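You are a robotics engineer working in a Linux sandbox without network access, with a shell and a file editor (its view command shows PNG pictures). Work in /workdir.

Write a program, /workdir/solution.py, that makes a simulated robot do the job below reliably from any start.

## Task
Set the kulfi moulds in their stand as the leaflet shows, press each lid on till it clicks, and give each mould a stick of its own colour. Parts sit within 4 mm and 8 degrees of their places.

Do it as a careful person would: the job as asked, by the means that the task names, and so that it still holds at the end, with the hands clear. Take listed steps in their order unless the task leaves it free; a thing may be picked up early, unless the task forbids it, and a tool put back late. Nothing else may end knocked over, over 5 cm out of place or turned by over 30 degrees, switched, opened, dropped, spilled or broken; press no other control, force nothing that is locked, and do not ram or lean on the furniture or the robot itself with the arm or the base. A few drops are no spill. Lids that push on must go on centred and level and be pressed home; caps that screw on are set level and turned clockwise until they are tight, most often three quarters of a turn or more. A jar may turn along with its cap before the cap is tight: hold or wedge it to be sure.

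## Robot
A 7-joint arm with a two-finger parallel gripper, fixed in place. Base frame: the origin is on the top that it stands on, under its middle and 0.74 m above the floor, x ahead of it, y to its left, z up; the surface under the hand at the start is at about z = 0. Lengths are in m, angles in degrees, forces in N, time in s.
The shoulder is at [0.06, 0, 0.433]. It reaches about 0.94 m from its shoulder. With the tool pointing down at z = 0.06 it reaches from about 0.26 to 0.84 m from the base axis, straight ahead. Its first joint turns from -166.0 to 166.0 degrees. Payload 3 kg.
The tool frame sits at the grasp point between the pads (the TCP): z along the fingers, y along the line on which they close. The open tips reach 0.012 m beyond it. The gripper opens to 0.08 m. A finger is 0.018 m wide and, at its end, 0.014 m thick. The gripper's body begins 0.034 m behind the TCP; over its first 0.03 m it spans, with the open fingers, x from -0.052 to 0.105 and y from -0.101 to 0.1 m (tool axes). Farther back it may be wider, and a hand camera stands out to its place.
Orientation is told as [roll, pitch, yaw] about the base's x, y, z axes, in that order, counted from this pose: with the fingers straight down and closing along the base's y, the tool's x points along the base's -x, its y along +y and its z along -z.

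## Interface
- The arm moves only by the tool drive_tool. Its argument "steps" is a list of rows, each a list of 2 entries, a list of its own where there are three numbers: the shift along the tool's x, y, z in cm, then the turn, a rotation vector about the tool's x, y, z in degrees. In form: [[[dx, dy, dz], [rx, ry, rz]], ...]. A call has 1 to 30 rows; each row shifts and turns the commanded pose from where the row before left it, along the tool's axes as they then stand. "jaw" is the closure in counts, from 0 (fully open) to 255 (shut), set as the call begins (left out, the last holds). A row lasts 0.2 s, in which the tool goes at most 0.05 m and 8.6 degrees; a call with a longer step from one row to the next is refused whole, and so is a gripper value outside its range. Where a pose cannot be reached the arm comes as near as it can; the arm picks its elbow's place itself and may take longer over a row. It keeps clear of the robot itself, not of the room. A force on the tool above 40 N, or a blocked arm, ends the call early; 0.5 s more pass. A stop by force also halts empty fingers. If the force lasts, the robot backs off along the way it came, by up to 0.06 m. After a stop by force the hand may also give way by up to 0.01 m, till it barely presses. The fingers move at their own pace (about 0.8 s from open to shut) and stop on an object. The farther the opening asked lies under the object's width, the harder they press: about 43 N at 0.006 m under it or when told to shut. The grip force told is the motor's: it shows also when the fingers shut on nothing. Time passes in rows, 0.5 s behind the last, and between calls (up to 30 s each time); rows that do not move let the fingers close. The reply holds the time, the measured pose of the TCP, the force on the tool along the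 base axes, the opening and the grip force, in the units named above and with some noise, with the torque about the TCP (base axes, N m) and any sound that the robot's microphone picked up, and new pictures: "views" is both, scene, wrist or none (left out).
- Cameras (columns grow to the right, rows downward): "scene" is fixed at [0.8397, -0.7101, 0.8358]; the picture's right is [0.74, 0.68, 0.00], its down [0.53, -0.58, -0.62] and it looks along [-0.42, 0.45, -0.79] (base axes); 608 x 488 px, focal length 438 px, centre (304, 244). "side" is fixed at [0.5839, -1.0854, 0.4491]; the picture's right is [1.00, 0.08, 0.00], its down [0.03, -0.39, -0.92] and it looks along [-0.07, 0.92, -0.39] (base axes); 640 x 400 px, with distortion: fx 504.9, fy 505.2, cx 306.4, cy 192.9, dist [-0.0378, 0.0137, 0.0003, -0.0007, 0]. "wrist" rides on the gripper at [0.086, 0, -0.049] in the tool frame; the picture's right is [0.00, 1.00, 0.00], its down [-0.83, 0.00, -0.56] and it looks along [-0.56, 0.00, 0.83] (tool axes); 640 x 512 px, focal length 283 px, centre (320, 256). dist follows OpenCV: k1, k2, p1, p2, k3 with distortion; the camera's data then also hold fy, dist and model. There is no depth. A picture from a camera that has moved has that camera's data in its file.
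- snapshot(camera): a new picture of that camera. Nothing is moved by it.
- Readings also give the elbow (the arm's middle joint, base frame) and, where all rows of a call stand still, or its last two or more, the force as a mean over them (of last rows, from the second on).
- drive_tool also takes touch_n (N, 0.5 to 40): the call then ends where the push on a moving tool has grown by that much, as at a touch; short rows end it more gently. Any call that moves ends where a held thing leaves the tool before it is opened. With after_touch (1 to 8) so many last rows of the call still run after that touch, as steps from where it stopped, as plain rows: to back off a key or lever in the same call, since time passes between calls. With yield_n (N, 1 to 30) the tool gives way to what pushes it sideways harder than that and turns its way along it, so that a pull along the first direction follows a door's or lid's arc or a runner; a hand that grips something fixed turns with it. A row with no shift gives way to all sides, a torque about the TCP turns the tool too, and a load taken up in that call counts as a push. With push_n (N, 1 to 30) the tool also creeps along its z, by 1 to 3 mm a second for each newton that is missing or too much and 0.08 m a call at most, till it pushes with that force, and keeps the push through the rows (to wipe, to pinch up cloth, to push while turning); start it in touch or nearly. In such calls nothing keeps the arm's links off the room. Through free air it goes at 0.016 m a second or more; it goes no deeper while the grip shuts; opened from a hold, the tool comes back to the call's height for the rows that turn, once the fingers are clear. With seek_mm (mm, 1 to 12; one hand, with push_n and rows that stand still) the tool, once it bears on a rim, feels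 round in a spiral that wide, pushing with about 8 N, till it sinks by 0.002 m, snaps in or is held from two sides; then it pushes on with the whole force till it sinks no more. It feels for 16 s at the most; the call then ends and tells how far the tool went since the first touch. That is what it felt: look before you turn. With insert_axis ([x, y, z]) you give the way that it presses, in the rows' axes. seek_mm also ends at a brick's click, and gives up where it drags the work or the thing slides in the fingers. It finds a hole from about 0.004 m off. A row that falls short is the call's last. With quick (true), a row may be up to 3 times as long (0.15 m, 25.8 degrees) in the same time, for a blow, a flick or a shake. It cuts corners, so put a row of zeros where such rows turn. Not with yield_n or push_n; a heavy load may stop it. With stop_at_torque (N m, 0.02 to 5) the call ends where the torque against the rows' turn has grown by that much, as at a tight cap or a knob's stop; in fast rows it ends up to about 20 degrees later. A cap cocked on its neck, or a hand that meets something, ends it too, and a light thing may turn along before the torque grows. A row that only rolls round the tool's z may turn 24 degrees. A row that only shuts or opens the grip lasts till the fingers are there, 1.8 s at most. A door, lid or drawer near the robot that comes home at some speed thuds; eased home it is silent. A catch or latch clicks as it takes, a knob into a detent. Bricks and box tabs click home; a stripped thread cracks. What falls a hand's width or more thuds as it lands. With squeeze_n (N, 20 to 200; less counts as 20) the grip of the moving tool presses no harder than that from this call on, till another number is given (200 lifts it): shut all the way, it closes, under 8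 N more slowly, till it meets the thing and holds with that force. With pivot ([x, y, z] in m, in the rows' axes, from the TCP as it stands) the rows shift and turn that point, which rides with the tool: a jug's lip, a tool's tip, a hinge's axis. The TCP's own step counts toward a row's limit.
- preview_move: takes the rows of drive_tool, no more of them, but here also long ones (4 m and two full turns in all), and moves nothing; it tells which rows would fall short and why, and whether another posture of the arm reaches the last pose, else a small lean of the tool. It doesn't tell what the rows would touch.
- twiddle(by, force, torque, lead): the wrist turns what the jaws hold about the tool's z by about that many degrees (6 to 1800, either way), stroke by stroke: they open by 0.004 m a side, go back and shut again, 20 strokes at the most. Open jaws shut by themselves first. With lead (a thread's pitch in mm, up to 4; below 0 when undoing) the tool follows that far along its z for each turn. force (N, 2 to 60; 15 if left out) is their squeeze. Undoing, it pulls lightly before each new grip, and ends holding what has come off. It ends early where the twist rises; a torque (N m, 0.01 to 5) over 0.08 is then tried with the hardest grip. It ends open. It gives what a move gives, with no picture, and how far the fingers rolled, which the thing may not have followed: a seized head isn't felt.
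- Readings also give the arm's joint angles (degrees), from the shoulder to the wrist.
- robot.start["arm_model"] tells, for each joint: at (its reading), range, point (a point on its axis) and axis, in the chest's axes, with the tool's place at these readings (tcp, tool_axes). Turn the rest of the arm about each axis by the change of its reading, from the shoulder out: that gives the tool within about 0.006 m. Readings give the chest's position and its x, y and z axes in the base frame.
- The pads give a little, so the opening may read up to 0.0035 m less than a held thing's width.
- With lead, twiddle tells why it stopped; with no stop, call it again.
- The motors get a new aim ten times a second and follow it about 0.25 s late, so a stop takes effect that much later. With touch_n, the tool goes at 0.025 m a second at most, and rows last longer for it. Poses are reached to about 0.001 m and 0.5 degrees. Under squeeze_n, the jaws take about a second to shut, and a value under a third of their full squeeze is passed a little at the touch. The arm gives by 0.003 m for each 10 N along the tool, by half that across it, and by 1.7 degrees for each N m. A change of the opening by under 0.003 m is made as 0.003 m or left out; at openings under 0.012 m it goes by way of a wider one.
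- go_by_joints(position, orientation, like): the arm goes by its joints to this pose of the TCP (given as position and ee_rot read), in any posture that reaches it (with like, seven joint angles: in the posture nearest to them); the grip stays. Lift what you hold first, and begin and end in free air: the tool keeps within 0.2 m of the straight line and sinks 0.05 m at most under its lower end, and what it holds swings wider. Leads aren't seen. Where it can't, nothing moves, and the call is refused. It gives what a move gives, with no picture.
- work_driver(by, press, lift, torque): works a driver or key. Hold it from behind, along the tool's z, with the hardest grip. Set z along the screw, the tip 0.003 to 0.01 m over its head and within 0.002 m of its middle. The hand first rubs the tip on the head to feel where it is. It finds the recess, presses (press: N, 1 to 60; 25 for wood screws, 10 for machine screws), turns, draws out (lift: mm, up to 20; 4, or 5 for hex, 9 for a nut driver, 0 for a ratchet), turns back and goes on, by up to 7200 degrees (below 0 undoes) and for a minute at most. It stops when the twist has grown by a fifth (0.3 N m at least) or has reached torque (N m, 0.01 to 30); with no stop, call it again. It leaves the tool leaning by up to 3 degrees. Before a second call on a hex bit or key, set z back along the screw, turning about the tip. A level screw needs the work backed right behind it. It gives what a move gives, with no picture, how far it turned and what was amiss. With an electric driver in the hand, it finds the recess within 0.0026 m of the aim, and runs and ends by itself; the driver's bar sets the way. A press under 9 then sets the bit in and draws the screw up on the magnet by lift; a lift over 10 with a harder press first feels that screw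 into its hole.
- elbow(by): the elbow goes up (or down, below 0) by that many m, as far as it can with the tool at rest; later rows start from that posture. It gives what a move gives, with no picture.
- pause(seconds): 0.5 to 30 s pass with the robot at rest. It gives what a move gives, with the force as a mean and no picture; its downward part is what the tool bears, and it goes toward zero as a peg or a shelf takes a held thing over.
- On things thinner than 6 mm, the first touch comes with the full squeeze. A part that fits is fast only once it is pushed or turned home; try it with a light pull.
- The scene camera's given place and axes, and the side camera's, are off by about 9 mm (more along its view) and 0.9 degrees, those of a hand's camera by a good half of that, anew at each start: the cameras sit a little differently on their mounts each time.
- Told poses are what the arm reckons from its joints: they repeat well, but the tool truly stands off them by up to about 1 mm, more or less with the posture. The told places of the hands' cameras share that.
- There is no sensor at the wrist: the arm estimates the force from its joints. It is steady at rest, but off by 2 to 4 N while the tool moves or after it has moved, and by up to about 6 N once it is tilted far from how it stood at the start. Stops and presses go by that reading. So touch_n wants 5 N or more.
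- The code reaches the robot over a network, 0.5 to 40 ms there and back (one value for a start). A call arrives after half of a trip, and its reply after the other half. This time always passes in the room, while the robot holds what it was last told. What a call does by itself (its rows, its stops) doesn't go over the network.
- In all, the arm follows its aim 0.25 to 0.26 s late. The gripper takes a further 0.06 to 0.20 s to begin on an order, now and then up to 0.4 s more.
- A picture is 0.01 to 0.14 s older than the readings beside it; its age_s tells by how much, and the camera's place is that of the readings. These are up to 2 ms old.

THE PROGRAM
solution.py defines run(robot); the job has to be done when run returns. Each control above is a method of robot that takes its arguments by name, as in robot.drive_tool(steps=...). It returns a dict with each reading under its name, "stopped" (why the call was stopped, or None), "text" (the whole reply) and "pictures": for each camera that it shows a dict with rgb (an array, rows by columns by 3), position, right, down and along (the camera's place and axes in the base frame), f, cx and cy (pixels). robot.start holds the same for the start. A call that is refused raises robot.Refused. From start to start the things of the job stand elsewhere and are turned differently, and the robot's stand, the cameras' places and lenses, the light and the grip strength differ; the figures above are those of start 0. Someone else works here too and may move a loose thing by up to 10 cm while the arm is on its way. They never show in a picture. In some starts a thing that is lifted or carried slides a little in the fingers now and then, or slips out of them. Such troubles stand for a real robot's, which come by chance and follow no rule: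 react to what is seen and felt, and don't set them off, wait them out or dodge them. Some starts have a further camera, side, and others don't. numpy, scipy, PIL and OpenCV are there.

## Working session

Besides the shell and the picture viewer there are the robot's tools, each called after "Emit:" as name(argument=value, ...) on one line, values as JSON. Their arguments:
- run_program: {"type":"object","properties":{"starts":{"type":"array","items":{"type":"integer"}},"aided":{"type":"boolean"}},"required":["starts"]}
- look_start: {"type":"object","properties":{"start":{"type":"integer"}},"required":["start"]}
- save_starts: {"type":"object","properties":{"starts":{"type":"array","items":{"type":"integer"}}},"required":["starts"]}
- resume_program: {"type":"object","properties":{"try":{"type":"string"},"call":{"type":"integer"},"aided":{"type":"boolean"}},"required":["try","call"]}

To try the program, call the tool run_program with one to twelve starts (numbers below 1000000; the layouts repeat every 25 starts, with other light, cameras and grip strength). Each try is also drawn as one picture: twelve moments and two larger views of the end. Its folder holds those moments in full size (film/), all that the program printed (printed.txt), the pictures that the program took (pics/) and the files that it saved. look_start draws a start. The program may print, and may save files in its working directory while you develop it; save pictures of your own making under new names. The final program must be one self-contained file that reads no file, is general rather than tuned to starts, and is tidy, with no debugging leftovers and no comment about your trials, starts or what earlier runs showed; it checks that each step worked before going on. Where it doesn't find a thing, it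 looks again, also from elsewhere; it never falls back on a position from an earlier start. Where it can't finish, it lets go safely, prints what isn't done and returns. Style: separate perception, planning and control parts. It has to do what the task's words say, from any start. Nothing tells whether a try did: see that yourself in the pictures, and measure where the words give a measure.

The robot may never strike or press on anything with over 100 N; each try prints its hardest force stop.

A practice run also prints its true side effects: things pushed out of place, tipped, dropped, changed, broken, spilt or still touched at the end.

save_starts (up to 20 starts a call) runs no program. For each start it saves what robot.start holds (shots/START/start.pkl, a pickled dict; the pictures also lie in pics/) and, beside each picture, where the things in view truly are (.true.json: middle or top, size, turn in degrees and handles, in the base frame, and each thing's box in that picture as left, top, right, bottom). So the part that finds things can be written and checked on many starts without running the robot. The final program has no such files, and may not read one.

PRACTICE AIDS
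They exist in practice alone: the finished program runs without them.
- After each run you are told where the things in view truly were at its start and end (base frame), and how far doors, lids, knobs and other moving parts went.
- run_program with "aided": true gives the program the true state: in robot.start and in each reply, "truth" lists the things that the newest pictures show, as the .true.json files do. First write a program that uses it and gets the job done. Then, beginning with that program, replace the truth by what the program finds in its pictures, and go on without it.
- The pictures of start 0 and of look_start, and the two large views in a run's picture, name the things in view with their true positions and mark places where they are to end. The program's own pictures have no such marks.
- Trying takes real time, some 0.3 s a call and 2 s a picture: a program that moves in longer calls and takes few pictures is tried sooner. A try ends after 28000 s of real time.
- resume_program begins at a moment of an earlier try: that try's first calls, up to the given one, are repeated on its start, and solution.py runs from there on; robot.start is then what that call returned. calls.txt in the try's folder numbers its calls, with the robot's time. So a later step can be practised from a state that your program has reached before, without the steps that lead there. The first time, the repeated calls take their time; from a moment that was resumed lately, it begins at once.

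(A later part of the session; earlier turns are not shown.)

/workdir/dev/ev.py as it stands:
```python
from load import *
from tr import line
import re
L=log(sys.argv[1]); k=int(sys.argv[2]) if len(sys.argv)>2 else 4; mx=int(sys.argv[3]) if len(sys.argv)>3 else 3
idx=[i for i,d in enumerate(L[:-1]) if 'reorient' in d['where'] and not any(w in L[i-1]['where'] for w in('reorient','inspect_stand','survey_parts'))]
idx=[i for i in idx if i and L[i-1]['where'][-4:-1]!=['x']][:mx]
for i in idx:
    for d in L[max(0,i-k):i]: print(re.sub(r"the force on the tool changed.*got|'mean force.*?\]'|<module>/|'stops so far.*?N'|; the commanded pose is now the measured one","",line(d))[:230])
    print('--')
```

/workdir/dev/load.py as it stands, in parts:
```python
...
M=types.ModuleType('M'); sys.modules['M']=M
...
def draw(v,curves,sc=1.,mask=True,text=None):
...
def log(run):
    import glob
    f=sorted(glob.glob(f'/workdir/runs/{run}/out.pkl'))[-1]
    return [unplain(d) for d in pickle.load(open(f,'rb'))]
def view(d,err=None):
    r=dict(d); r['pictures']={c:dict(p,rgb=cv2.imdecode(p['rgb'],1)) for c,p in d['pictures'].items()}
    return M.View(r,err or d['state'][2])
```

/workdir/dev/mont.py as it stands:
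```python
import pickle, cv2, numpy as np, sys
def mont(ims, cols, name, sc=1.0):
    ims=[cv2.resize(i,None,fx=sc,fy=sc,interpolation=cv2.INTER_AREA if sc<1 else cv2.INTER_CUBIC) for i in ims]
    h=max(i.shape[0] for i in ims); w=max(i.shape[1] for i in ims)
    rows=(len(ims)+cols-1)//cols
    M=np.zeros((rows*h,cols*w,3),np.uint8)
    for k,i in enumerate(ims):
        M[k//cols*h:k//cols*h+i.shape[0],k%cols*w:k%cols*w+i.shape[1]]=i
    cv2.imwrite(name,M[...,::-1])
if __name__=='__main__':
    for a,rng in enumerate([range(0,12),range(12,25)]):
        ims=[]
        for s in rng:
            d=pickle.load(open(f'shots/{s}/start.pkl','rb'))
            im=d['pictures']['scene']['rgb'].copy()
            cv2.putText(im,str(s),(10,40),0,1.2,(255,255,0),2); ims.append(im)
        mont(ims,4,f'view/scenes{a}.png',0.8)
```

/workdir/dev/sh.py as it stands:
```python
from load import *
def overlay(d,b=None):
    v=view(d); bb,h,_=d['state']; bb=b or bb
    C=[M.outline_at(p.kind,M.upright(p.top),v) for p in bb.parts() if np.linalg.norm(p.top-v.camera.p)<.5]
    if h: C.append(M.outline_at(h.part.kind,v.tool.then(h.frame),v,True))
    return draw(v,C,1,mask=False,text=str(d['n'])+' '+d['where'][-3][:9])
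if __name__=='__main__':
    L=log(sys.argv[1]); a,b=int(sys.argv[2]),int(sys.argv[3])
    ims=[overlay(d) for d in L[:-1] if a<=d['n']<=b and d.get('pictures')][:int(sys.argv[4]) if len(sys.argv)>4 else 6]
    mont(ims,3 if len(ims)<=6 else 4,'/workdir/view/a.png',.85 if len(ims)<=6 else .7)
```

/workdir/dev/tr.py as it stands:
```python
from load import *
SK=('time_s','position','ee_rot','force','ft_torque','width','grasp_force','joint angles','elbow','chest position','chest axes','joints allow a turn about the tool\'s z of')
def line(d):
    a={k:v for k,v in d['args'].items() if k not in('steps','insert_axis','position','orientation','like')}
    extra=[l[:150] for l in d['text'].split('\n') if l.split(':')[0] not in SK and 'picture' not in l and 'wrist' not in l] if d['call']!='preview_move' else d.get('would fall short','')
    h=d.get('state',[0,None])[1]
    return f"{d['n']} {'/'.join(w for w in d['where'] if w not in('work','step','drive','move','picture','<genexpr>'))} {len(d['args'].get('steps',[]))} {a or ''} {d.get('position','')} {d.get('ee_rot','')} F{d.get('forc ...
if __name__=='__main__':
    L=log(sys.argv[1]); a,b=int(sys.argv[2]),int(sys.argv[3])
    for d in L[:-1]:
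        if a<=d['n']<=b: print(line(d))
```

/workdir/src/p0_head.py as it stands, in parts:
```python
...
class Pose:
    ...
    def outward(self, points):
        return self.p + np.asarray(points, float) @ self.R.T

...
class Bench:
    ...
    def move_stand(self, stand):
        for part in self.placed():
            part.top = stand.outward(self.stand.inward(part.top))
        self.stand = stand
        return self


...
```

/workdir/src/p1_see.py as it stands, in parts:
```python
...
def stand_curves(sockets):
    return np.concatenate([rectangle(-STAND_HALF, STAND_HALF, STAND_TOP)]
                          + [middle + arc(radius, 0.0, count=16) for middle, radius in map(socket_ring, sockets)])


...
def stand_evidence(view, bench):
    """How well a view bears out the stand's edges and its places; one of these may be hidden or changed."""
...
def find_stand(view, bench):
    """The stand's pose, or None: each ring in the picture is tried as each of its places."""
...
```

Emit:
run_program(starts=[14,19,16,20,4,15])

```text
start 14: the program ran to its end; ended at 847 s after 530 calls; force stops 0; side effects: none; picture: runs/014_start14/film.png
truly, at the start (base frame, m): kulfi stand middle [0.53, 0.138, 0.024], turned -5.0 degrees; yellow kulfi mould middle [0.256, 0.172, 0.046], turned -4.0 degrees; yellow kulfi stick middle [0.338, 0.229, 0.06], turned -4.0 degrees; green kulfi mould middle [0.334, 0.167, 0.046], turned -4.0 degrees; green kulfi stick middle [0.182, 0.24, 0.06], turned -4.0 degrees; pink kulfi mould middle [0.178, 0.178, 0.046], turned -4.0 degrees; pink kulfi stick middle [0.26, 0.233, 0.06], turned -4.0 degrees; pink kulfi mould middle [0.812, 0.183, 0.046], turned -8.0 degrees; pink kulfi stick middle [0.898, 0.233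, 0.06], turned -8.0 degrees; green kulfi mould middle [0.889, 0.172, 0.046], turned -8.0 degrees; green kulfi stick middle [0.743, 0.255, 0.06], turned -8.0 degrees; yellow kulfi mould middle [0.735, 0.194, 0.046], turned -8.0 degrees; yellow kulfi stick middle [0.821, 0.244, 0.06], turned -8.0 degrees; mould lid middle [0.173, 0.108, 0.016], turned -4.0 degrees; mould lid middle [0.251, 0.103, 0.016], turned -4.0 degrees; mould lid middle [0.329, 0.097, 0.016], turned -4.0 degrees
truly, at the end (base frame, m): kulfi stand middle [0.53, 0.138, 0.024], turned -5.0 degrees; yellow kulfi mould middle [0.595, 0.097, 0.046], turned -124.0 degrees; yellow kulfi stick middle [0.466, 0.179, 0.082], turned -1.0 degrees; green kulfi mould middle [0.534, 0.172, 0.046], turned -25.0 degrees; green kulfi stick middle [0.181, 0.24, 0.06], turned -4.0 degrees; pink kulfi mould middle [0.459, 0.111, 0.046], turned -39.0 degrees; pink kulfi stick middle [0.601, 0.166, 0.082], turned -8.0 degrees; pink kulfi mould middle [0.601, 0.166, 0.046], turned -36.0 degrees; pink kulfi stick middle [0.898, 0.234, 0.06], turned -8.0 degrees; green kulfi mould middle [0.526, 0.105, 0.046], turned 124.0 degrees; green kulfi stick middle [0.535, 0.172, 0.082], turned -7.0 degrees; yellow kulfi mould middle [0.466, 0.179, 0.046], turned -10.0 degrees; yellow kulfi stick middle [0.82, 0.246, 0.06], turned -8.0 degrees; mould lid middle [0.595, 0.097, 0.082], turned -75.0 degrees; mould lid middle [0.459, 0.111, 0.082], turned -6.0 degrees; mould lid middle [0.601, 0.166, 0.082], turned -7.0 degrees
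Looking again: the fingers missed the white lid
Looking again: the white lid is no longer where it was
Looking again: the green stick is no longer where it was
Looking again: the green stick is no longer where it was
Looking again: the green stick is no longer where it was
Looking again: the green stick is no longer where it was
Looking again: the green stick is no longer where it was
Looking again: the green stick is no longer where it was
Not done: no stick in the front left place; no stick in the front middle place; no stick in the front right place
cpu 91

start 19: the program ran to its end; ended at 974 s after 545 calls; force stops 0; side effects: none; picture: runs/014_start19/film.png
truly, at the start (base frame, m): kulfi stand middle [0.523, 0.165, 0.024], turned -9.0 degrees; yellow kulfi mould middle [0.252, 0.183, 0.046], turned -1.0 degrees; yellow kulfi stick middle [0.33, 0.245, 0.06], turned -1.0 degrees; green kulfi mould middle [0.33, 0.183, 0.046], turned -1.0 degrees; green kulfi stick middle [0.175, 0.246, 0.06], turned -1.0 degrees; pink kulfi mould middle [0.174, 0.184, 0.046], turned -1.0 degrees; pink kulfi stick middle [0.252, 0.244, 0.06], turned -1.0 degrees; pink kulfi mould middle [0.798, 0.175, 0.046], turned 9.0 degrees; pink kulfi stick middle [0.866, 0.247, 0.06], turned 9.0 degrees; green kulfi mould middle [0.875, 0.187, 0.046], turned 9.0 degrees; green kulfi stick middle [0.712, 0.225, 0.06], turned 9.0 degrees; yellow kulfi mould middle [0.721, 0.164, 0.046], turned 9.0 degrees; yellow kulfi stick middle [0.789, 0.237, 0.06], turned 9.0 degrees; mould lid middle [0.173, 0.114, 0.016], turned -1.0 degrees; mould lid middle [0.251, 0.113, 0.016], turned -1.0 degrees; mould lid middle [0.329, 0.113, 0.016], turned -1.0 degrees
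truly, at the end (base frame, m): kulfi stand middle [0.51, 0.155, 0.024], turned -7.0 degrees; yellow kulfi mould middle [0.573, 0.113, 0.046], turned 5.0 degrees; yellow kulfi stick middle [0.446, 0.197, 0.082], turned 4.0 degrees; green kulfi mould middle [0.514, 0.189, 0.046], turned -29.0 degrees; green kulfi stick middle [0.506, 0.121, 0.082], turned 0.0 degrees; pink kulfi mould middle [0.438, 0.13, 0.046], turned 48.0 degrees; pink kulfi stick middle [0.582, 0.18, 0.082], turned -3.0 degrees; pink kulfi mould middle [0.582, 0.18, 0.046], turned 48.0 degrees; pink kulfi stick middle [0.438, 0.129, 0.082], turned 171.0 degrees; green kulfi mould middle [0.506, 0.121, 0.046], turned 21.0 degrees; green kulfi stick middle [0.514, 0.189, 0.082], turned 12.0 degrees; yellow kulfi mould middle [0.446, 0.196, 0.046], turned 17.0 degrees; yellow kulfi stick middle [0.573, 0.113, 0.082], turned 13.0 degrees; mould lid middle [0.573, 0.113, 0.082], turned 41.0 degrees; mould lid middle [0.438, 0.13, 0.082], turned -2.0 degrees; mould lid middle [0.514, 0.189, 0.082], turned -10.0 degrees
Looking again: a mould did not go down in its place
Looking again: a mould did not go down in its place
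Looking again: a mould did not go down in its place
Looking again: a mould did not go down in its place
Looking again: the green stick is no longer where it was
Done.
cpu 95

start 16: the program ran to its end; ended at 798 s after 488 calls; force stops 0; side effects: none; picture: runs/014_start16/film.png
truly, at the start (base frame, m): kulfi stand middle [0.522, 0.141, 0.024], turned 3.0 degrees; yellow kulfi mould middle [0.253, 0.178, 0.046], turned -10.0 degrees; yellow kulfi stick middle [0.341, 0.226, 0.06], turned -10.0 degrees; green kulfi mould middle [0.33, 0.165, 0.046], turned -10.0 degrees; green kulfi stick middle [0.187, 0.253, 0.06], turned -10.0 degrees; pink kulfi mould middle [0.176, 0.191, 0.046], turned -10.0 degrees; pink kulfi stick middle [0.263, 0.238, 0.06], turned -10.0 degrees; pink kulfi mould middle [0.775, 0.17, 0.046], turned -3.0 degrees; pink kulfi stick middle [0.857, 0.226, 0.06], turned -3.0 degrees; green kulfi mould middle [0.853, 0.165, 0.046], turned -3.0 degrees; green kulfi stick middle [0.701, 0.237, 0.06], turned -3.0 degrees; yellow kulfi mould middle [0.697, 0.175, 0.046], turned -3.0 degrees; yellow kulfi stick middle [0.779, 0.232, 0.06], turned -3.0 degrees; mould lid middle [0.165, 0.122, 0.016], turned -10.0 degrees; mould lid middle [0.241, 0.109, 0.016], turned -10.0 degrees; mould lid middle [0.318, 0.096, 0.016], turned -10.0 degrees
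truly, at the end (base frame, m): kulfi stand middle [0.522, 0.141, 0.024], turned 3.0 degrees; yellow kulfi mould middle [0.591, 0.112, 0.046], turned -123.0 degrees; yellow kulfi stick middle [0.452, 0.172, 0.082], turned -7.0 degrees; green kulfi mould middle [0.521, 0.175, 0.046], turned -20.0 degrees; green kulfi stick middle [0.525, 0.108, 0.082], turned -10.0 degrees; pink kulfi mould middle [0.456, 0.103, 0.046], turned 7.0 degrees; pink kulfi stick middle [0.589, 0.179, 0.082], turned -8.0 degrees; pink kulfi mould middle [0.589, 0.179, 0.046], turned -18.0 degrees; pink kulfi stick middle [0.456, 0.103, 0.082], turned -25.0 degrees; green kulfi mould middle [0.524, 0.107, 0.046], turned 18.0 degrees; green kulfi stick middle [0.521, 0.176, 0.082], turned -4.0 degrees; yellow kulfi mould middle [0.452, 0.172, 0.046], turned -5.0 degrees; yellow kulfi stick middle [0.591, 0.112, 0.082], turned -4.0 degrees; mould lid middle [0.591, 0.112, 0.082], turned 28.0 degrees; mould lid middle [0.524, 0.107, 0.082], turned -23.0 degrees; mould lid middle [0.589, 0.179, 0.082], turned -11.0 degrees
Looking again: no lid for the front right place was found in reach
Done.
cpu 78

start 20: the program ran to its end; ended at 32 s after 20 calls; force stops 0; side effects: none; picture: runs/014_start20/film.png
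truly, at the start (base frame, m): kulfi stand middle [0.526, 0.145, 0.024], turned 5.0 degrees; yellow kulfi mould middle [0.253, 0.193, 0.046], turned -5.0 degrees; yellow kulfi stick middle [0.337, 0.248, 0.06], turned -5.0 degrees; green kulfi mould middle [0.331, 0.186, 0.046], turned -5.0 degrees; green kulfi stick middle [0.182, 0.262, 0.06], turned -5.0 degrees; pink kulfi mould middle [0.176, 0.2, 0.046], turned -5.0 degrees; pink kulfi stick middle [0.259, 0.254, 0.06], turned -5.0 degrees; pink kulfi mould middle [0.787, 0.177, 0.046], turned -4.0 degrees; pink kulfi stick middle [0.869, 0.231, 0.06], turned -4.0 degrees; green kulfi mould middle [0.864, 0.17, 0.046], turned -4.0 degrees; green kulfi stick middle [0.714, 0.245, 0.06], turned -4.0 degrees; yellow kulfi mould middle [0.709, 0.183, 0.046], turned -4.0 degrees; yellow kulfi stick middle [0.792, 0.239, 0.06], turned -4.0 degrees; mould lid middle [0.169, 0.13, 0.016], turned -5.0 degrees; mould lid middle [0.247, 0.123, 0.016], turned -5.0 degrees; mould lid middle [0.325, 0.116, 0.016], turned -5.0 degrees
truly, at the end (base frame, m): kulfi stand middle [0.526, 0.145, 0.024], turned 5.0 degrees; yellow kulfi mould middle [0.253, 0.193, 0.046], turned -5.0 degrees; yellow kulfi stick middle [0.337, 0.248, 0.06], turned -5.0 degrees; green kulfi mould middle [0.331, 0.186, 0.046], turned -5.0 degrees; green kulfi stick middle [0.182, 0.262, 0.06], turned -5.0 degrees; pink kulfi mould middle [0.176, 0.2, 0.046], turned -5.0 degrees; pink kulfi stick middle [0.259, 0.254, 0.06], turned -5.0 degrees; pink kulfi mould middle [0.787, 0.177, 0.046], turned -4.0 degrees; pink kulfi stick middle [0.869, 0.231, 0.06], turned -4.0 degrees; green kulfi mould middle [0.864, 0.17, 0.046], turned -4.0 degrees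; green kulfi stick middle [0.714, 0.245, 0.06], turned -4.0 degrees; yellow kulfi mould middle [0.709, 0.183, 0.046], turned -4.0 degrees; yellow kulfi stick middle [0.792, 0.239, 0.06], turned -4.0 degrees; mould lid middle [0.169, 0.13, 0.016], turned -5.0 degrees; mould lid middle [0.247, 0.123, 0.016], turned -5.0 degrees; mould lid middle [0.325, 0.116, 0.016], turned -5.0 degrees
Stopped: the stand was not seen from enough sides
Not done: no mould in the back left place; no mould in the back middle place; no mould in the back right place; no mould in the front left place; no mould in the front middle place; no mould in the front right place; no lid in the back left place; no lid in the back middle place; no lid in the back right place; no lid in the front left place; no lid in the front middle place; no lid in the front right place; no stick in the back left place; no stick in the back middle place; no stick in the back right place; no stick in the front left place; no stick in the front middle place; no stick in the front right place
cpu 4

start 4: the program ran to its end; ended at 797 s after 484 calls; force stops 0; side effects: none; picture: runs/014_start4/film.png
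truly, at the start (base frame, m): kulfi stand middle [0.523, 0.196, 0.024], turned 9.0 degrees; yellow kulfi mould middle [0.26, 0.179, 0.046], turned 4.0 degrees; yellow kulfi stick middle [0.334, 0.246, 0.06], turned 4.0 degrees; green kulfi mould middle [0.338, 0.184, 0.046], turned 4.0 degrees; green kulfi stick middle [0.178, 0.235, 0.06], turned 4.0 degrees; pink kulfi mould middle [0.182, 0.173, 0.046], turned 4.0 degrees; pink kulfi stick middle [0.256, 0.239, 0.06], turned 4.0 degrees; pink kulfi mould middle [0.814, 0.172, 0.046], turned -18.0 degrees; pink kulfi stick middle [0.907, 0.206, 0.06], turned -18.0 degrees; green kulfi mould middle [0.888, 0.148, 0.046], turned -18.0 degrees; green kulfi stick middle [0.759, 0.255, 0.06], turned -18.0 degrees; yellow kulfi mould middle [0.74, 0.196, 0.046], turned -18.0 degrees; yellow kulfi stick middle [0.833, 0.231, 0.06], turned -18.0 degrees; mould lid middle [0.187, 0.103, 0.016], turned 4.0 degrees; mould lid middle [0.265, 0.109, 0.016], turned 4.0 degrees; mould lid middle [0.343, 0.114, 0.016], turned 4.0 degrees
truly, at the end (base frame, m): kulfi stand middle [0.523, 0.196, 0.024], turned 9.0 degrees; yellow kulfi mould middle [0.596, 0.174, 0.046], turned -2.0 degrees; yellow kulfi stick middle [0.451, 0.219, 0.082], turned 2.0 degrees; green kulfi mould middle [0.518, 0.23, 0.046], turned 9.0 degrees; green kulfi stick middle [0.529, 0.162, 0.082], turned 11.0 degrees; pink kulfi mould middle [0.463, 0.151, 0.046], turned -10.0 degrees; pink kulfi stick middle [0.585, 0.241, 0.082], turned 5.0 degrees; pink kulfi mould middle [0.585, 0.241, 0.046], turned -26.0 degrees; pink kulfi stick middle [0.462, 0.151, 0.082], turned 106.0 degrees; green kulfi mould middle [0.529, 0.162, 0.046], turned 31.0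 degrees; green kulfi stick middle [0.518, 0.23, 0.082], turned -21.0 degrees; yellow kulfi mould middle [0.451, 0.219, 0.046], turned -15.0 degrees; yellow kulfi stick middle [0.596, 0.174, 0.082], turned -17.0 degrees; mould lid middle [0.596, 0.174, 0.082], turned 37.0 degrees; mould lid middle [0.463, 0.151, 0.082], turned 7.0 degrees; mould lid middle [0.518, 0.23, 0.082], turned 10.0 degrees
Done.
cpu 75

start 15: the program ran to its end; ended at 804 s after 488 calls; force stops 0; side effects: none; picture: runs/014_start15/film.png
truly, at the start (base frame, m): kulfi stand middle [0.517, -0.219, 0.024], turned -180.0 degrees; yellow kulfi mould middle [0.774, -0.242, 0.046], turned -174.0 degrees; yellow kulfi stick middle [0.703, -0.312, 0.06], turned -174.0 degrees; green kulfi mould middle [0.696, -0.25, 0.046], turned -174.0 degrees; green kulfi stick middle [0.858, -0.296, 0.06], turned -174.0 degrees; pink kulfi mould middle [0.851, -0.234, 0.046], turned -174.0 degrees; pink kulfi stick middle [0.78, -0.303, 0.06], turned -174.0 degrees; pink kulfi mould middle [0.244, -0.225, 0.046], turned 171.0 degrees; pink kulfi stick middle [0.157, -0.272, 0.06], turned 171.0 degrees; green kulfi mould middle [0.167, -0.212, 0.046], turned 171.0 degrees; green kulfi stick middle [0.311, -0.299, 0.06], turned 171.0 degrees; yellow kulfi mould middle [0.321, -0.237, 0.046], turned 171.0 degrees; yellow kulfi stick middle [0.234, -0.286, 0.06], turned 171.0 degrees; mould lid middle [0.844, -0.164, 0.016], turned -174.0 degrees; mould lid middle [0.766, -0.173, 0.016], turned -174.0 degrees; mould lid middle [0.689, -0.181, 0.016], turned -174.0 degrees
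truly, at the end (base frame, m): kulfi stand middle [0.517, -0.219, 0.024], turned -180.0 degrees; yellow kulfi mould middle [0.449, -0.185, 0.046], turned -170.0 degrees; yellow kulfi stick middle [0.45, -0.185, 0.082], turned -172.0 degrees; green kulfi mould middle [0.518, -0.253, 0.046], turned -172.0 degrees; green kulfi stick middle [0.517, -0.184, 0.082], turned 173.0 degrees; pink kulfi mould middle [0.586, -0.185, 0.046], turned 163.0 degrees; pink kulfi stick middle [0.586, -0.185, 0.082], turned -169.0 degrees; pink kulfi mould middle [0.45, -0.254, 0.046], turned -153.0 degrees; pink kulfi stick middle [0.45, -0.254, 0.082], turned 172.0 degrees; green kulfi mould middle [0.517, -0.184, 0.046], turned 172.0 degrees; green kulfi stick middle [0.517, -0.253, 0.082], turned 172.0 degrees; yellow kulfi mould middle [0.586, -0.252, 0.046], turned 161.0 degrees; yellow kulfi stick middle [0.586, -0.252, 0.082], turned 175.0 degrees; mould lid middle [0.517, -0.184, 0.082], turned -144.0 degrees; mould lid middle [0.45, -0.254, 0.082], turned -144.0 degrees; mould lid middle [0.586, -0.252, 0.082], turned 161.0 degrees
Done.
cpu 78
```

```bash
cd /workdir/dev
python ev.py 014_start19 4 2 | cut -c1-330; python ev.py 014_start14 4 3 | cut -c1-200; cat > t16.py <<'E'
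from load import *
from sh import overlay
import copy
L=log('014_start20'); ims=[]
for d in L[:-1]:
    if d.get('pictures'):
        b=copy.deepcopy(d['state'][0]); v=view(d); M.NEW=0; s=M.find_stand(v,b)
        ims.append(draw(v,[s.outward(M.stand_curves(b.sockets))],1,True,'%d %.2f'%(d['n'],M.stand_evidence(v,b.move_stand(s)))))
mont(ims,3,'/workdir/view/a.png',.7)
E
python t16.py
```

```text
141 place/take_aim/look 1 {'views': 'wrist'} [0.4493, 0.1419, 0.1293] [-0.1, -10.8, -149.9] F[1.1, -0.7, -1.9] w0.0407 [] H[ 0.8  0.4 -4.9]/10.8
142 place 1  [0.4492, 0.1414, 0.1291] [0.1, -10.3, -149.9] F[0.7, -0.1, -1.5] w0.0407  H[ 1.6  0.4 -5.8]/10.3
143 place/seat_mould/lower/descend 17 {'touch_n': 6} [0.4495, 0.1417, 0.082] [0.0, -10.3, -149.9] F[2.0, 0.0, 0.1] w0.0407 ["stopped in row 14: "] H[ 1.6  0.4 -5.8]/10.3
144 place/seat_mould/press/press 4 {'push_n': 10, 'seek_mm': 4} [0.4479, 0.1409, 0.0809] [0.1, -10.2, -147.1] F[-1.2, 1.4, 6.9] w0.0403 [, 'the tool went since the first touch: [-0.0022, -0.0014, -0.0009]'] H[ 1.6  0.4 -5.8]/10.3
--
154 place/take_aim/look 1 {'views': 'wrist'} [0.4447, 0.1371, 0.1266] [0.4, -8.5, -150.2] F[1.6, 1.1, 0.1] w0.0403 [] H[ 2.5  0.1 -6.1]/8.4
155 place 1  [0.4447, 0.1359, 0.1263] [0.3, -7.4, -150.2] F[1.3, 0.3, -1.0] w0.0403  H[ 3.7  0.  -6.3]/7.3
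156 place/seat_mould/lower/descend 17 {'touch_n': 6} [0.4447, 0.1366, 0.0907] [0.0, -7.1, -150.1] F[2.1, 3.6, -2.1] w0.0403 ["stopped in row 9: "] H[ 3.7  0.  -6.3]/7.3
157 place/seat_mould/press/press 4 {'push_n': 10, 'seek_mm': 4} [0.4443, 0.134, 0.081] [0.8, -8.4, -146.5] F[-0.9, -0.9, 9.7] w0.0403 [, 'the tool went since the first touch: [-0.0014, -0.0039, -0.001]'] H[ 3.7  0.  -6.3]/7.3
--
310 pick/set_jaws 1 {'jaw': 255, 'squeeze_n': 30} [0.1738, 0.1072, 0.0295] [0.0, 31.9, -6.2] F[0.2, 0.1, 0.0] w0.0 []
311 pick/set_jaws 1 {'jaw': 77} [0.1738, 0.1071, 0.0294] [0.0, 31.9, -6.2] F[0.2, 0.1, -0.1] w0.056 []
312 pick 2  [0.1738, 0.1075, 0.0529] [0.1, 31.8, -6.2] F[0.9, 0.0, -0.5] w0.056 
313 pick 4  [0.2316, 0.1619, 0.161] [-0.1, 31.9, -6.2] F[0.5, -0.1, -0.8] w0.056 
--
322 choose_move/fly_to 5  [0.2319, 0.1615, 0.1603] [0.2, 32.3, -6.4] F[-0.4, 0.8, -1.0] w0.0798 
323 choose_move/can_drive 4    F w 
324 pick/set_jaws 1 {'jaw': 77} [0.2316, 0.1614, 0.1602] [-0.2, 31.9, -6.6] F[0.7, 1.8, -1.1] w0.056 []
325 pick/look 1 {'views': 'wrist'} [0.2316, 0.1614, 0.1602] [-0.2, 31.9, -6.6] F[0.7, 1.7, -1.2] w0.056 []
--
431 choose_move/fly_to 2  [0.2392, 0.3569, 0.2498] [0.1, -0.2, 83.0] F[0.9, 0.7, -1.9] w0.0301 
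432 choose_move/can_drive 4    F w 
433 pick/set_jaws 1 {'jaw': 159} [0.2392, 0.3568, 0.2498] [0.2, -0.2, 83.0] F[1.0, 0.9, -1.9] w0.0301 []
434 pick/look 1 {'views': 'wrist'} [0.2392, 0.3568, 0.2498] [0.1, -0.2, 83.0] F[0.9, 0.7, -1.8] w0.0301 []
--
```

```bash
cd /workdir && wc -l src/*.py && cat src/p0_head.py
```

```text
  236 src/p0_head.py
  569 src/p1_see.py
  333 src/p2_plan.py
  128 src/p3_ctrl.py
  408 src/p4_job.py
 1674 total
"""Set the kulfi moulds in their stand as the leaflet shows, press a lid on each and add its stick.

Parts: the kit and its geometry, perception, planning, control, and the job itself.
Lengths are in metres, angles in degrees, places in the base frame unless said otherwise.
"""
import copy
from dataclasses import dataclass, field, replace

import cv2
import numpy as np
from scipy.optimize import least_squares
from scipy.spatial.transform import Rotation

# ======================================================================================
# The kit and its geometry
# ======================================================================================

COLOURS = ("pink", "yellow", "green")
UP = np.array([0.0, 0.0, 1.0])
TOOL_DOWN = np.diag([-1.0, 1.0, -1.0])
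CAMERA_PLACE = np.array([0.086, 0.0, -0.049])

MOULD_HEIGHT, MOULD_RADIUS, MOULD_FOOT_RADIUS, MOULD_WALL = 0.075, 0.021, 0.014, 0.0014
LID_HEIGHT, LID_RADIUS, BOSS_HEIGHT, BOSS_RADIUS = 0.012, 0.0246, 0.004, 0.0083
LID_ROOF = 0.003
STICK_LENGTH, HANDLE_LENGTH, HANDLE_RADIUS, SHAFT_RADIUS = 0.104, 0.044, 0.006, 0.0028
HEIGHT = {"mould": MOULD_HEIGHT, "lid": LID_HEIGHT, "stick": STICK_LENGTH}
RADIUS = {"mould": MOULD_RADIUS, "lid": LID_RADIUS, "stick": HANDLE_RADIUS}

STAND_HALF, STAND_TOP, STAND_FLOOR = np.array([0.105, 0.070]), 0.048, 0.008
HOLE_RADIUS, HOLE_PITCH = 0.0191, 0.068
TRAY_FLOOR, TRAY_RIM, TRAY_BAR, TRAY_WALL = 0.008, 0.014, 0.044, 0.0055
TRAY_LOW, TRAY_HIGH = np.array([-0.12, -0.1]), np.array([0.12, 0.093])
TRAY_PITCH, LID_ROW, STICK_ROW = 0.078, -0.070, 0.062
PLATE_LOW, PLATE_HIGH = (-0.3, -0.22, 0.072), (0.151, 0.22, 0.10)
SHEET_WIDTH, SHEET_HEIGHT, SHEET_SLOPE = 0.42, 0.297, 60.0


def turn(axis, angle):
    return Rotation.from_euler(axis, angle, degrees=True).as_matrix()


def unit(vector):
    return vector / np.linalg.norm(vector, axis=-1, keepdims=True)


def dot(a, b):
    return (a * b).sum(-1)


def azimuth(vector):
    return float(np.degrees(np.arctan2(vector[1], vector[0])))


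def wrap(angle):
    return (angle + 180.0) % 360.0 - 180.0


def at_height(point, z):
    return np.array([point[0], point[1], z])


def apart(a, b):
    """The distance of two places as seen from above."""
    return float(np.hypot(a[0] - b[0], a[1] - b[1]))


@dataclass
class Pose:
    """A frame: its origin, and its axes as columns."""
    p: np.ndarray
    R: np.ndarray

    def outward(self, points):
        return self.p + np.asarray(points, float) @ self.R.T

    def inward(self, points):
        return (np.asarray(points, float) - self.p) @ self.R

    def then(self, inner):
        """The frame that stands at inner within this one."""
        return Pose(self.outward(inner.p), self.R @ inner.R)

    def inverse(self):
        return Pose(-self.p @ self.R, self.R.T)

    def shifted(self, shift):
        return Pose(self.p + shift, self.R)

    def raised(self, height):
        return self.shifted(height * UP)

    @property
    def yaw(self):
        return azimuth(self.R[:, 0])


def on_bench(place, yaw):
    return Pose(at_height(place, 0.0), turn("z", yaw))


def tool_axes(heading, lean=0.0):
    """Fingers down, closing across the heading, their tips leaning ahead; the camera is behind."""
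    return turn("z", heading) @ turn("y", -lean) @ TOOL_DOWN


def told_pose(reading):
    return Pose(np.array(reading["position"], float), turn("xyz", reading["ee_rot"]) @ TOOL_DOWN)


@dataclass(eq=False)
class Part:
    """An upright mould, lid or stick; top is the middle of its upper face (a lid's without the boss)."""
    kind: str
    colour: str
    top: np.ndarray
    attempts: list = field(default_factory=list)

    def __str__(self):
        return f"{self.colour} {self.kind}"


@dataclass
class Hold:
    """A part in the fingers: the tool's lean at which it stands upright, and its top in the tool's frame."""
    part: Part
    lean: float
    top: np.ndarray

    @property
    def frame(self):
        return Pose(self.top, tool_axes(0.0, self.lean).T)

    def tool_pose(self, top, heading):
        """Where the tool has to be for the part to stand upright with its top here."""
        axes = tool_axes(heading, self.lean)
        return Pose(top - axes @ self.top, axes)


@dataclass(eq=False)
class Socket:
    """One place in the stand; row 0 is the back row, column 0 the left one."""
    row: int
    column: int
    colour: str = None
    parts: dict = field(default_factory=dict)
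    clicked: bool = False

    @property
    def uppermost(self):
        return next(reversed(self.parts.values()), None)

    @property
    def local(self):
        return np.array([self.column - 1.0, 0.5 - self.row, 0.0]) * HOLE_PITCH

    def __str__(self):
        return f"{('back', 'front')[self.row]} {('left', 'middle', 'right')[self.column]} place"


@dataclass
class Bench:
    """What is known of the things. The y axes of stand, trays and leaflet point to the back."""
    stand: Pose = None
    leaflet: Pose = None
    trays: list = field(default_factory=list)
    loose: list = field(default_factory=list)
    sockets: list = field(default_factory=list)

    def parts(self):
        return self.loose + self.placed()

    def placed(self):
        return [part for socket in self.sockets for part in socket.parts.values()]

    def move_stand(self, stand):
        for part in self.placed():
            part.top = stand.outward(self.stand.inward(part.top))
        self.stand = stand
        return self


def hull_points(low, high, low_end=None, high_end=None, spacing=0.006):
    """Points on a block whose (x, y) bounds go from low..high to low_end..high_end along z."""
    counts = [int(np.ceil(abs(b - a) / spacing)) + 1 for a, b in zip(low, high)]
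    grid = np.stack(np.meshgrid(*[np.linspace(0, 1, n) for n in counts]), -1).reshape(-1, 3)
    grid = grid[((grid == 0) | (grid == 1)).any(1)]
    start, stop = np.tile(low, (len(grid), 1)), np.tile(high, (len(grid), 1))
    if low_end is not None:
        start[:, :2] += grid[:, 2:] * np.subtract(low_end, low[:2])
        stop[:, :2] += grid[:, 2:] * np.subtract(high_end, high[:2])
    return start + grid * (stop - start)


def ring_points(radius, heights, count=24):
    angles = np.linspace(0, 2 * np.pi, count, endpoint=False)
    return np.concatenate([np.c_[r * np.cos(angles), r * np.sin(angles), np.full(count, z)]
                           for r, z in np.broadcast(radius, heights)])


FINGER_TIP, FINGER_HALF_WIDTH, FULL_OPENING = 0.012, 0.009, 0.08
HAND_BODY = np.concatenate([
    hull_points((-0.029, -0.103, -0.115), (0.029, 0.103, -0.034), (-0.019, -0.101), (0.019, 0.101), 0.009),
    hull_points((-0.052, -0.017, -0.082), (-0.030, 0.017, -0.043), spacing=0.009),
    hull_points((-0.013, -0.014, -0.013), (0.013, 0.014, 0.013), spacing=0.009) @ turn("y", -34).T
    + [0.089, 0.0, -0.062],
    np.linspace([0.03, 0.0, -0.098], [0.08, 0.0, -0.070], 7),
    ring_points(0.046, np.arange(-0.24, -0.10, 0.02))])
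FINGER = np.concatenate([
    hull_points((-0.009, 0.0, -0.007), (0.009, 0.014, FINGER_TIP), (-0.009, 0.0), (0.009, 0.012), 0.005),
    hull_points((-0.0105, 0.008, -0.027), (0.0105, 0.026, -0.007), (-0.009, 0.0), (0.009, 0.014), 0.007)])


def finger_points(opening):
    finger = FINGER + [0.0, opening / 2, 0.0]
    return np.concatenate([finger, finger * [1, -1, 1]])


def part_points(kind):
    """Points on a part, counted from its top."""
    if kind == "mould":
        return ring_points(np.linspace(MOULD_RADIUS, MOULD_FOOT_RADIUS, 6), np.linspace(0, -MOULD_HEIGHT, 6), 16)
    if kind == "lid":
        return ring_points(LID_RADIUS, [0.0, -LID_HEIGHT])
    heights = np.linspace(0, -STICK_LENGTH, 13)
    return ring_points(np.where(heights > -HANDLE_LENGTH, HANDLE_RADIUS, SHAFT_RADIUS), heights, 8)


def sheet_frame(leaflet):
    """The leaflet's face: the origin in the middle of its lower edge, y up the slope."""
    return Pose(leaflet.p, leaflet.R @ turn("x", SHEET_SLOPE))


class Trouble(Exception):
    """A step did not work."""
```

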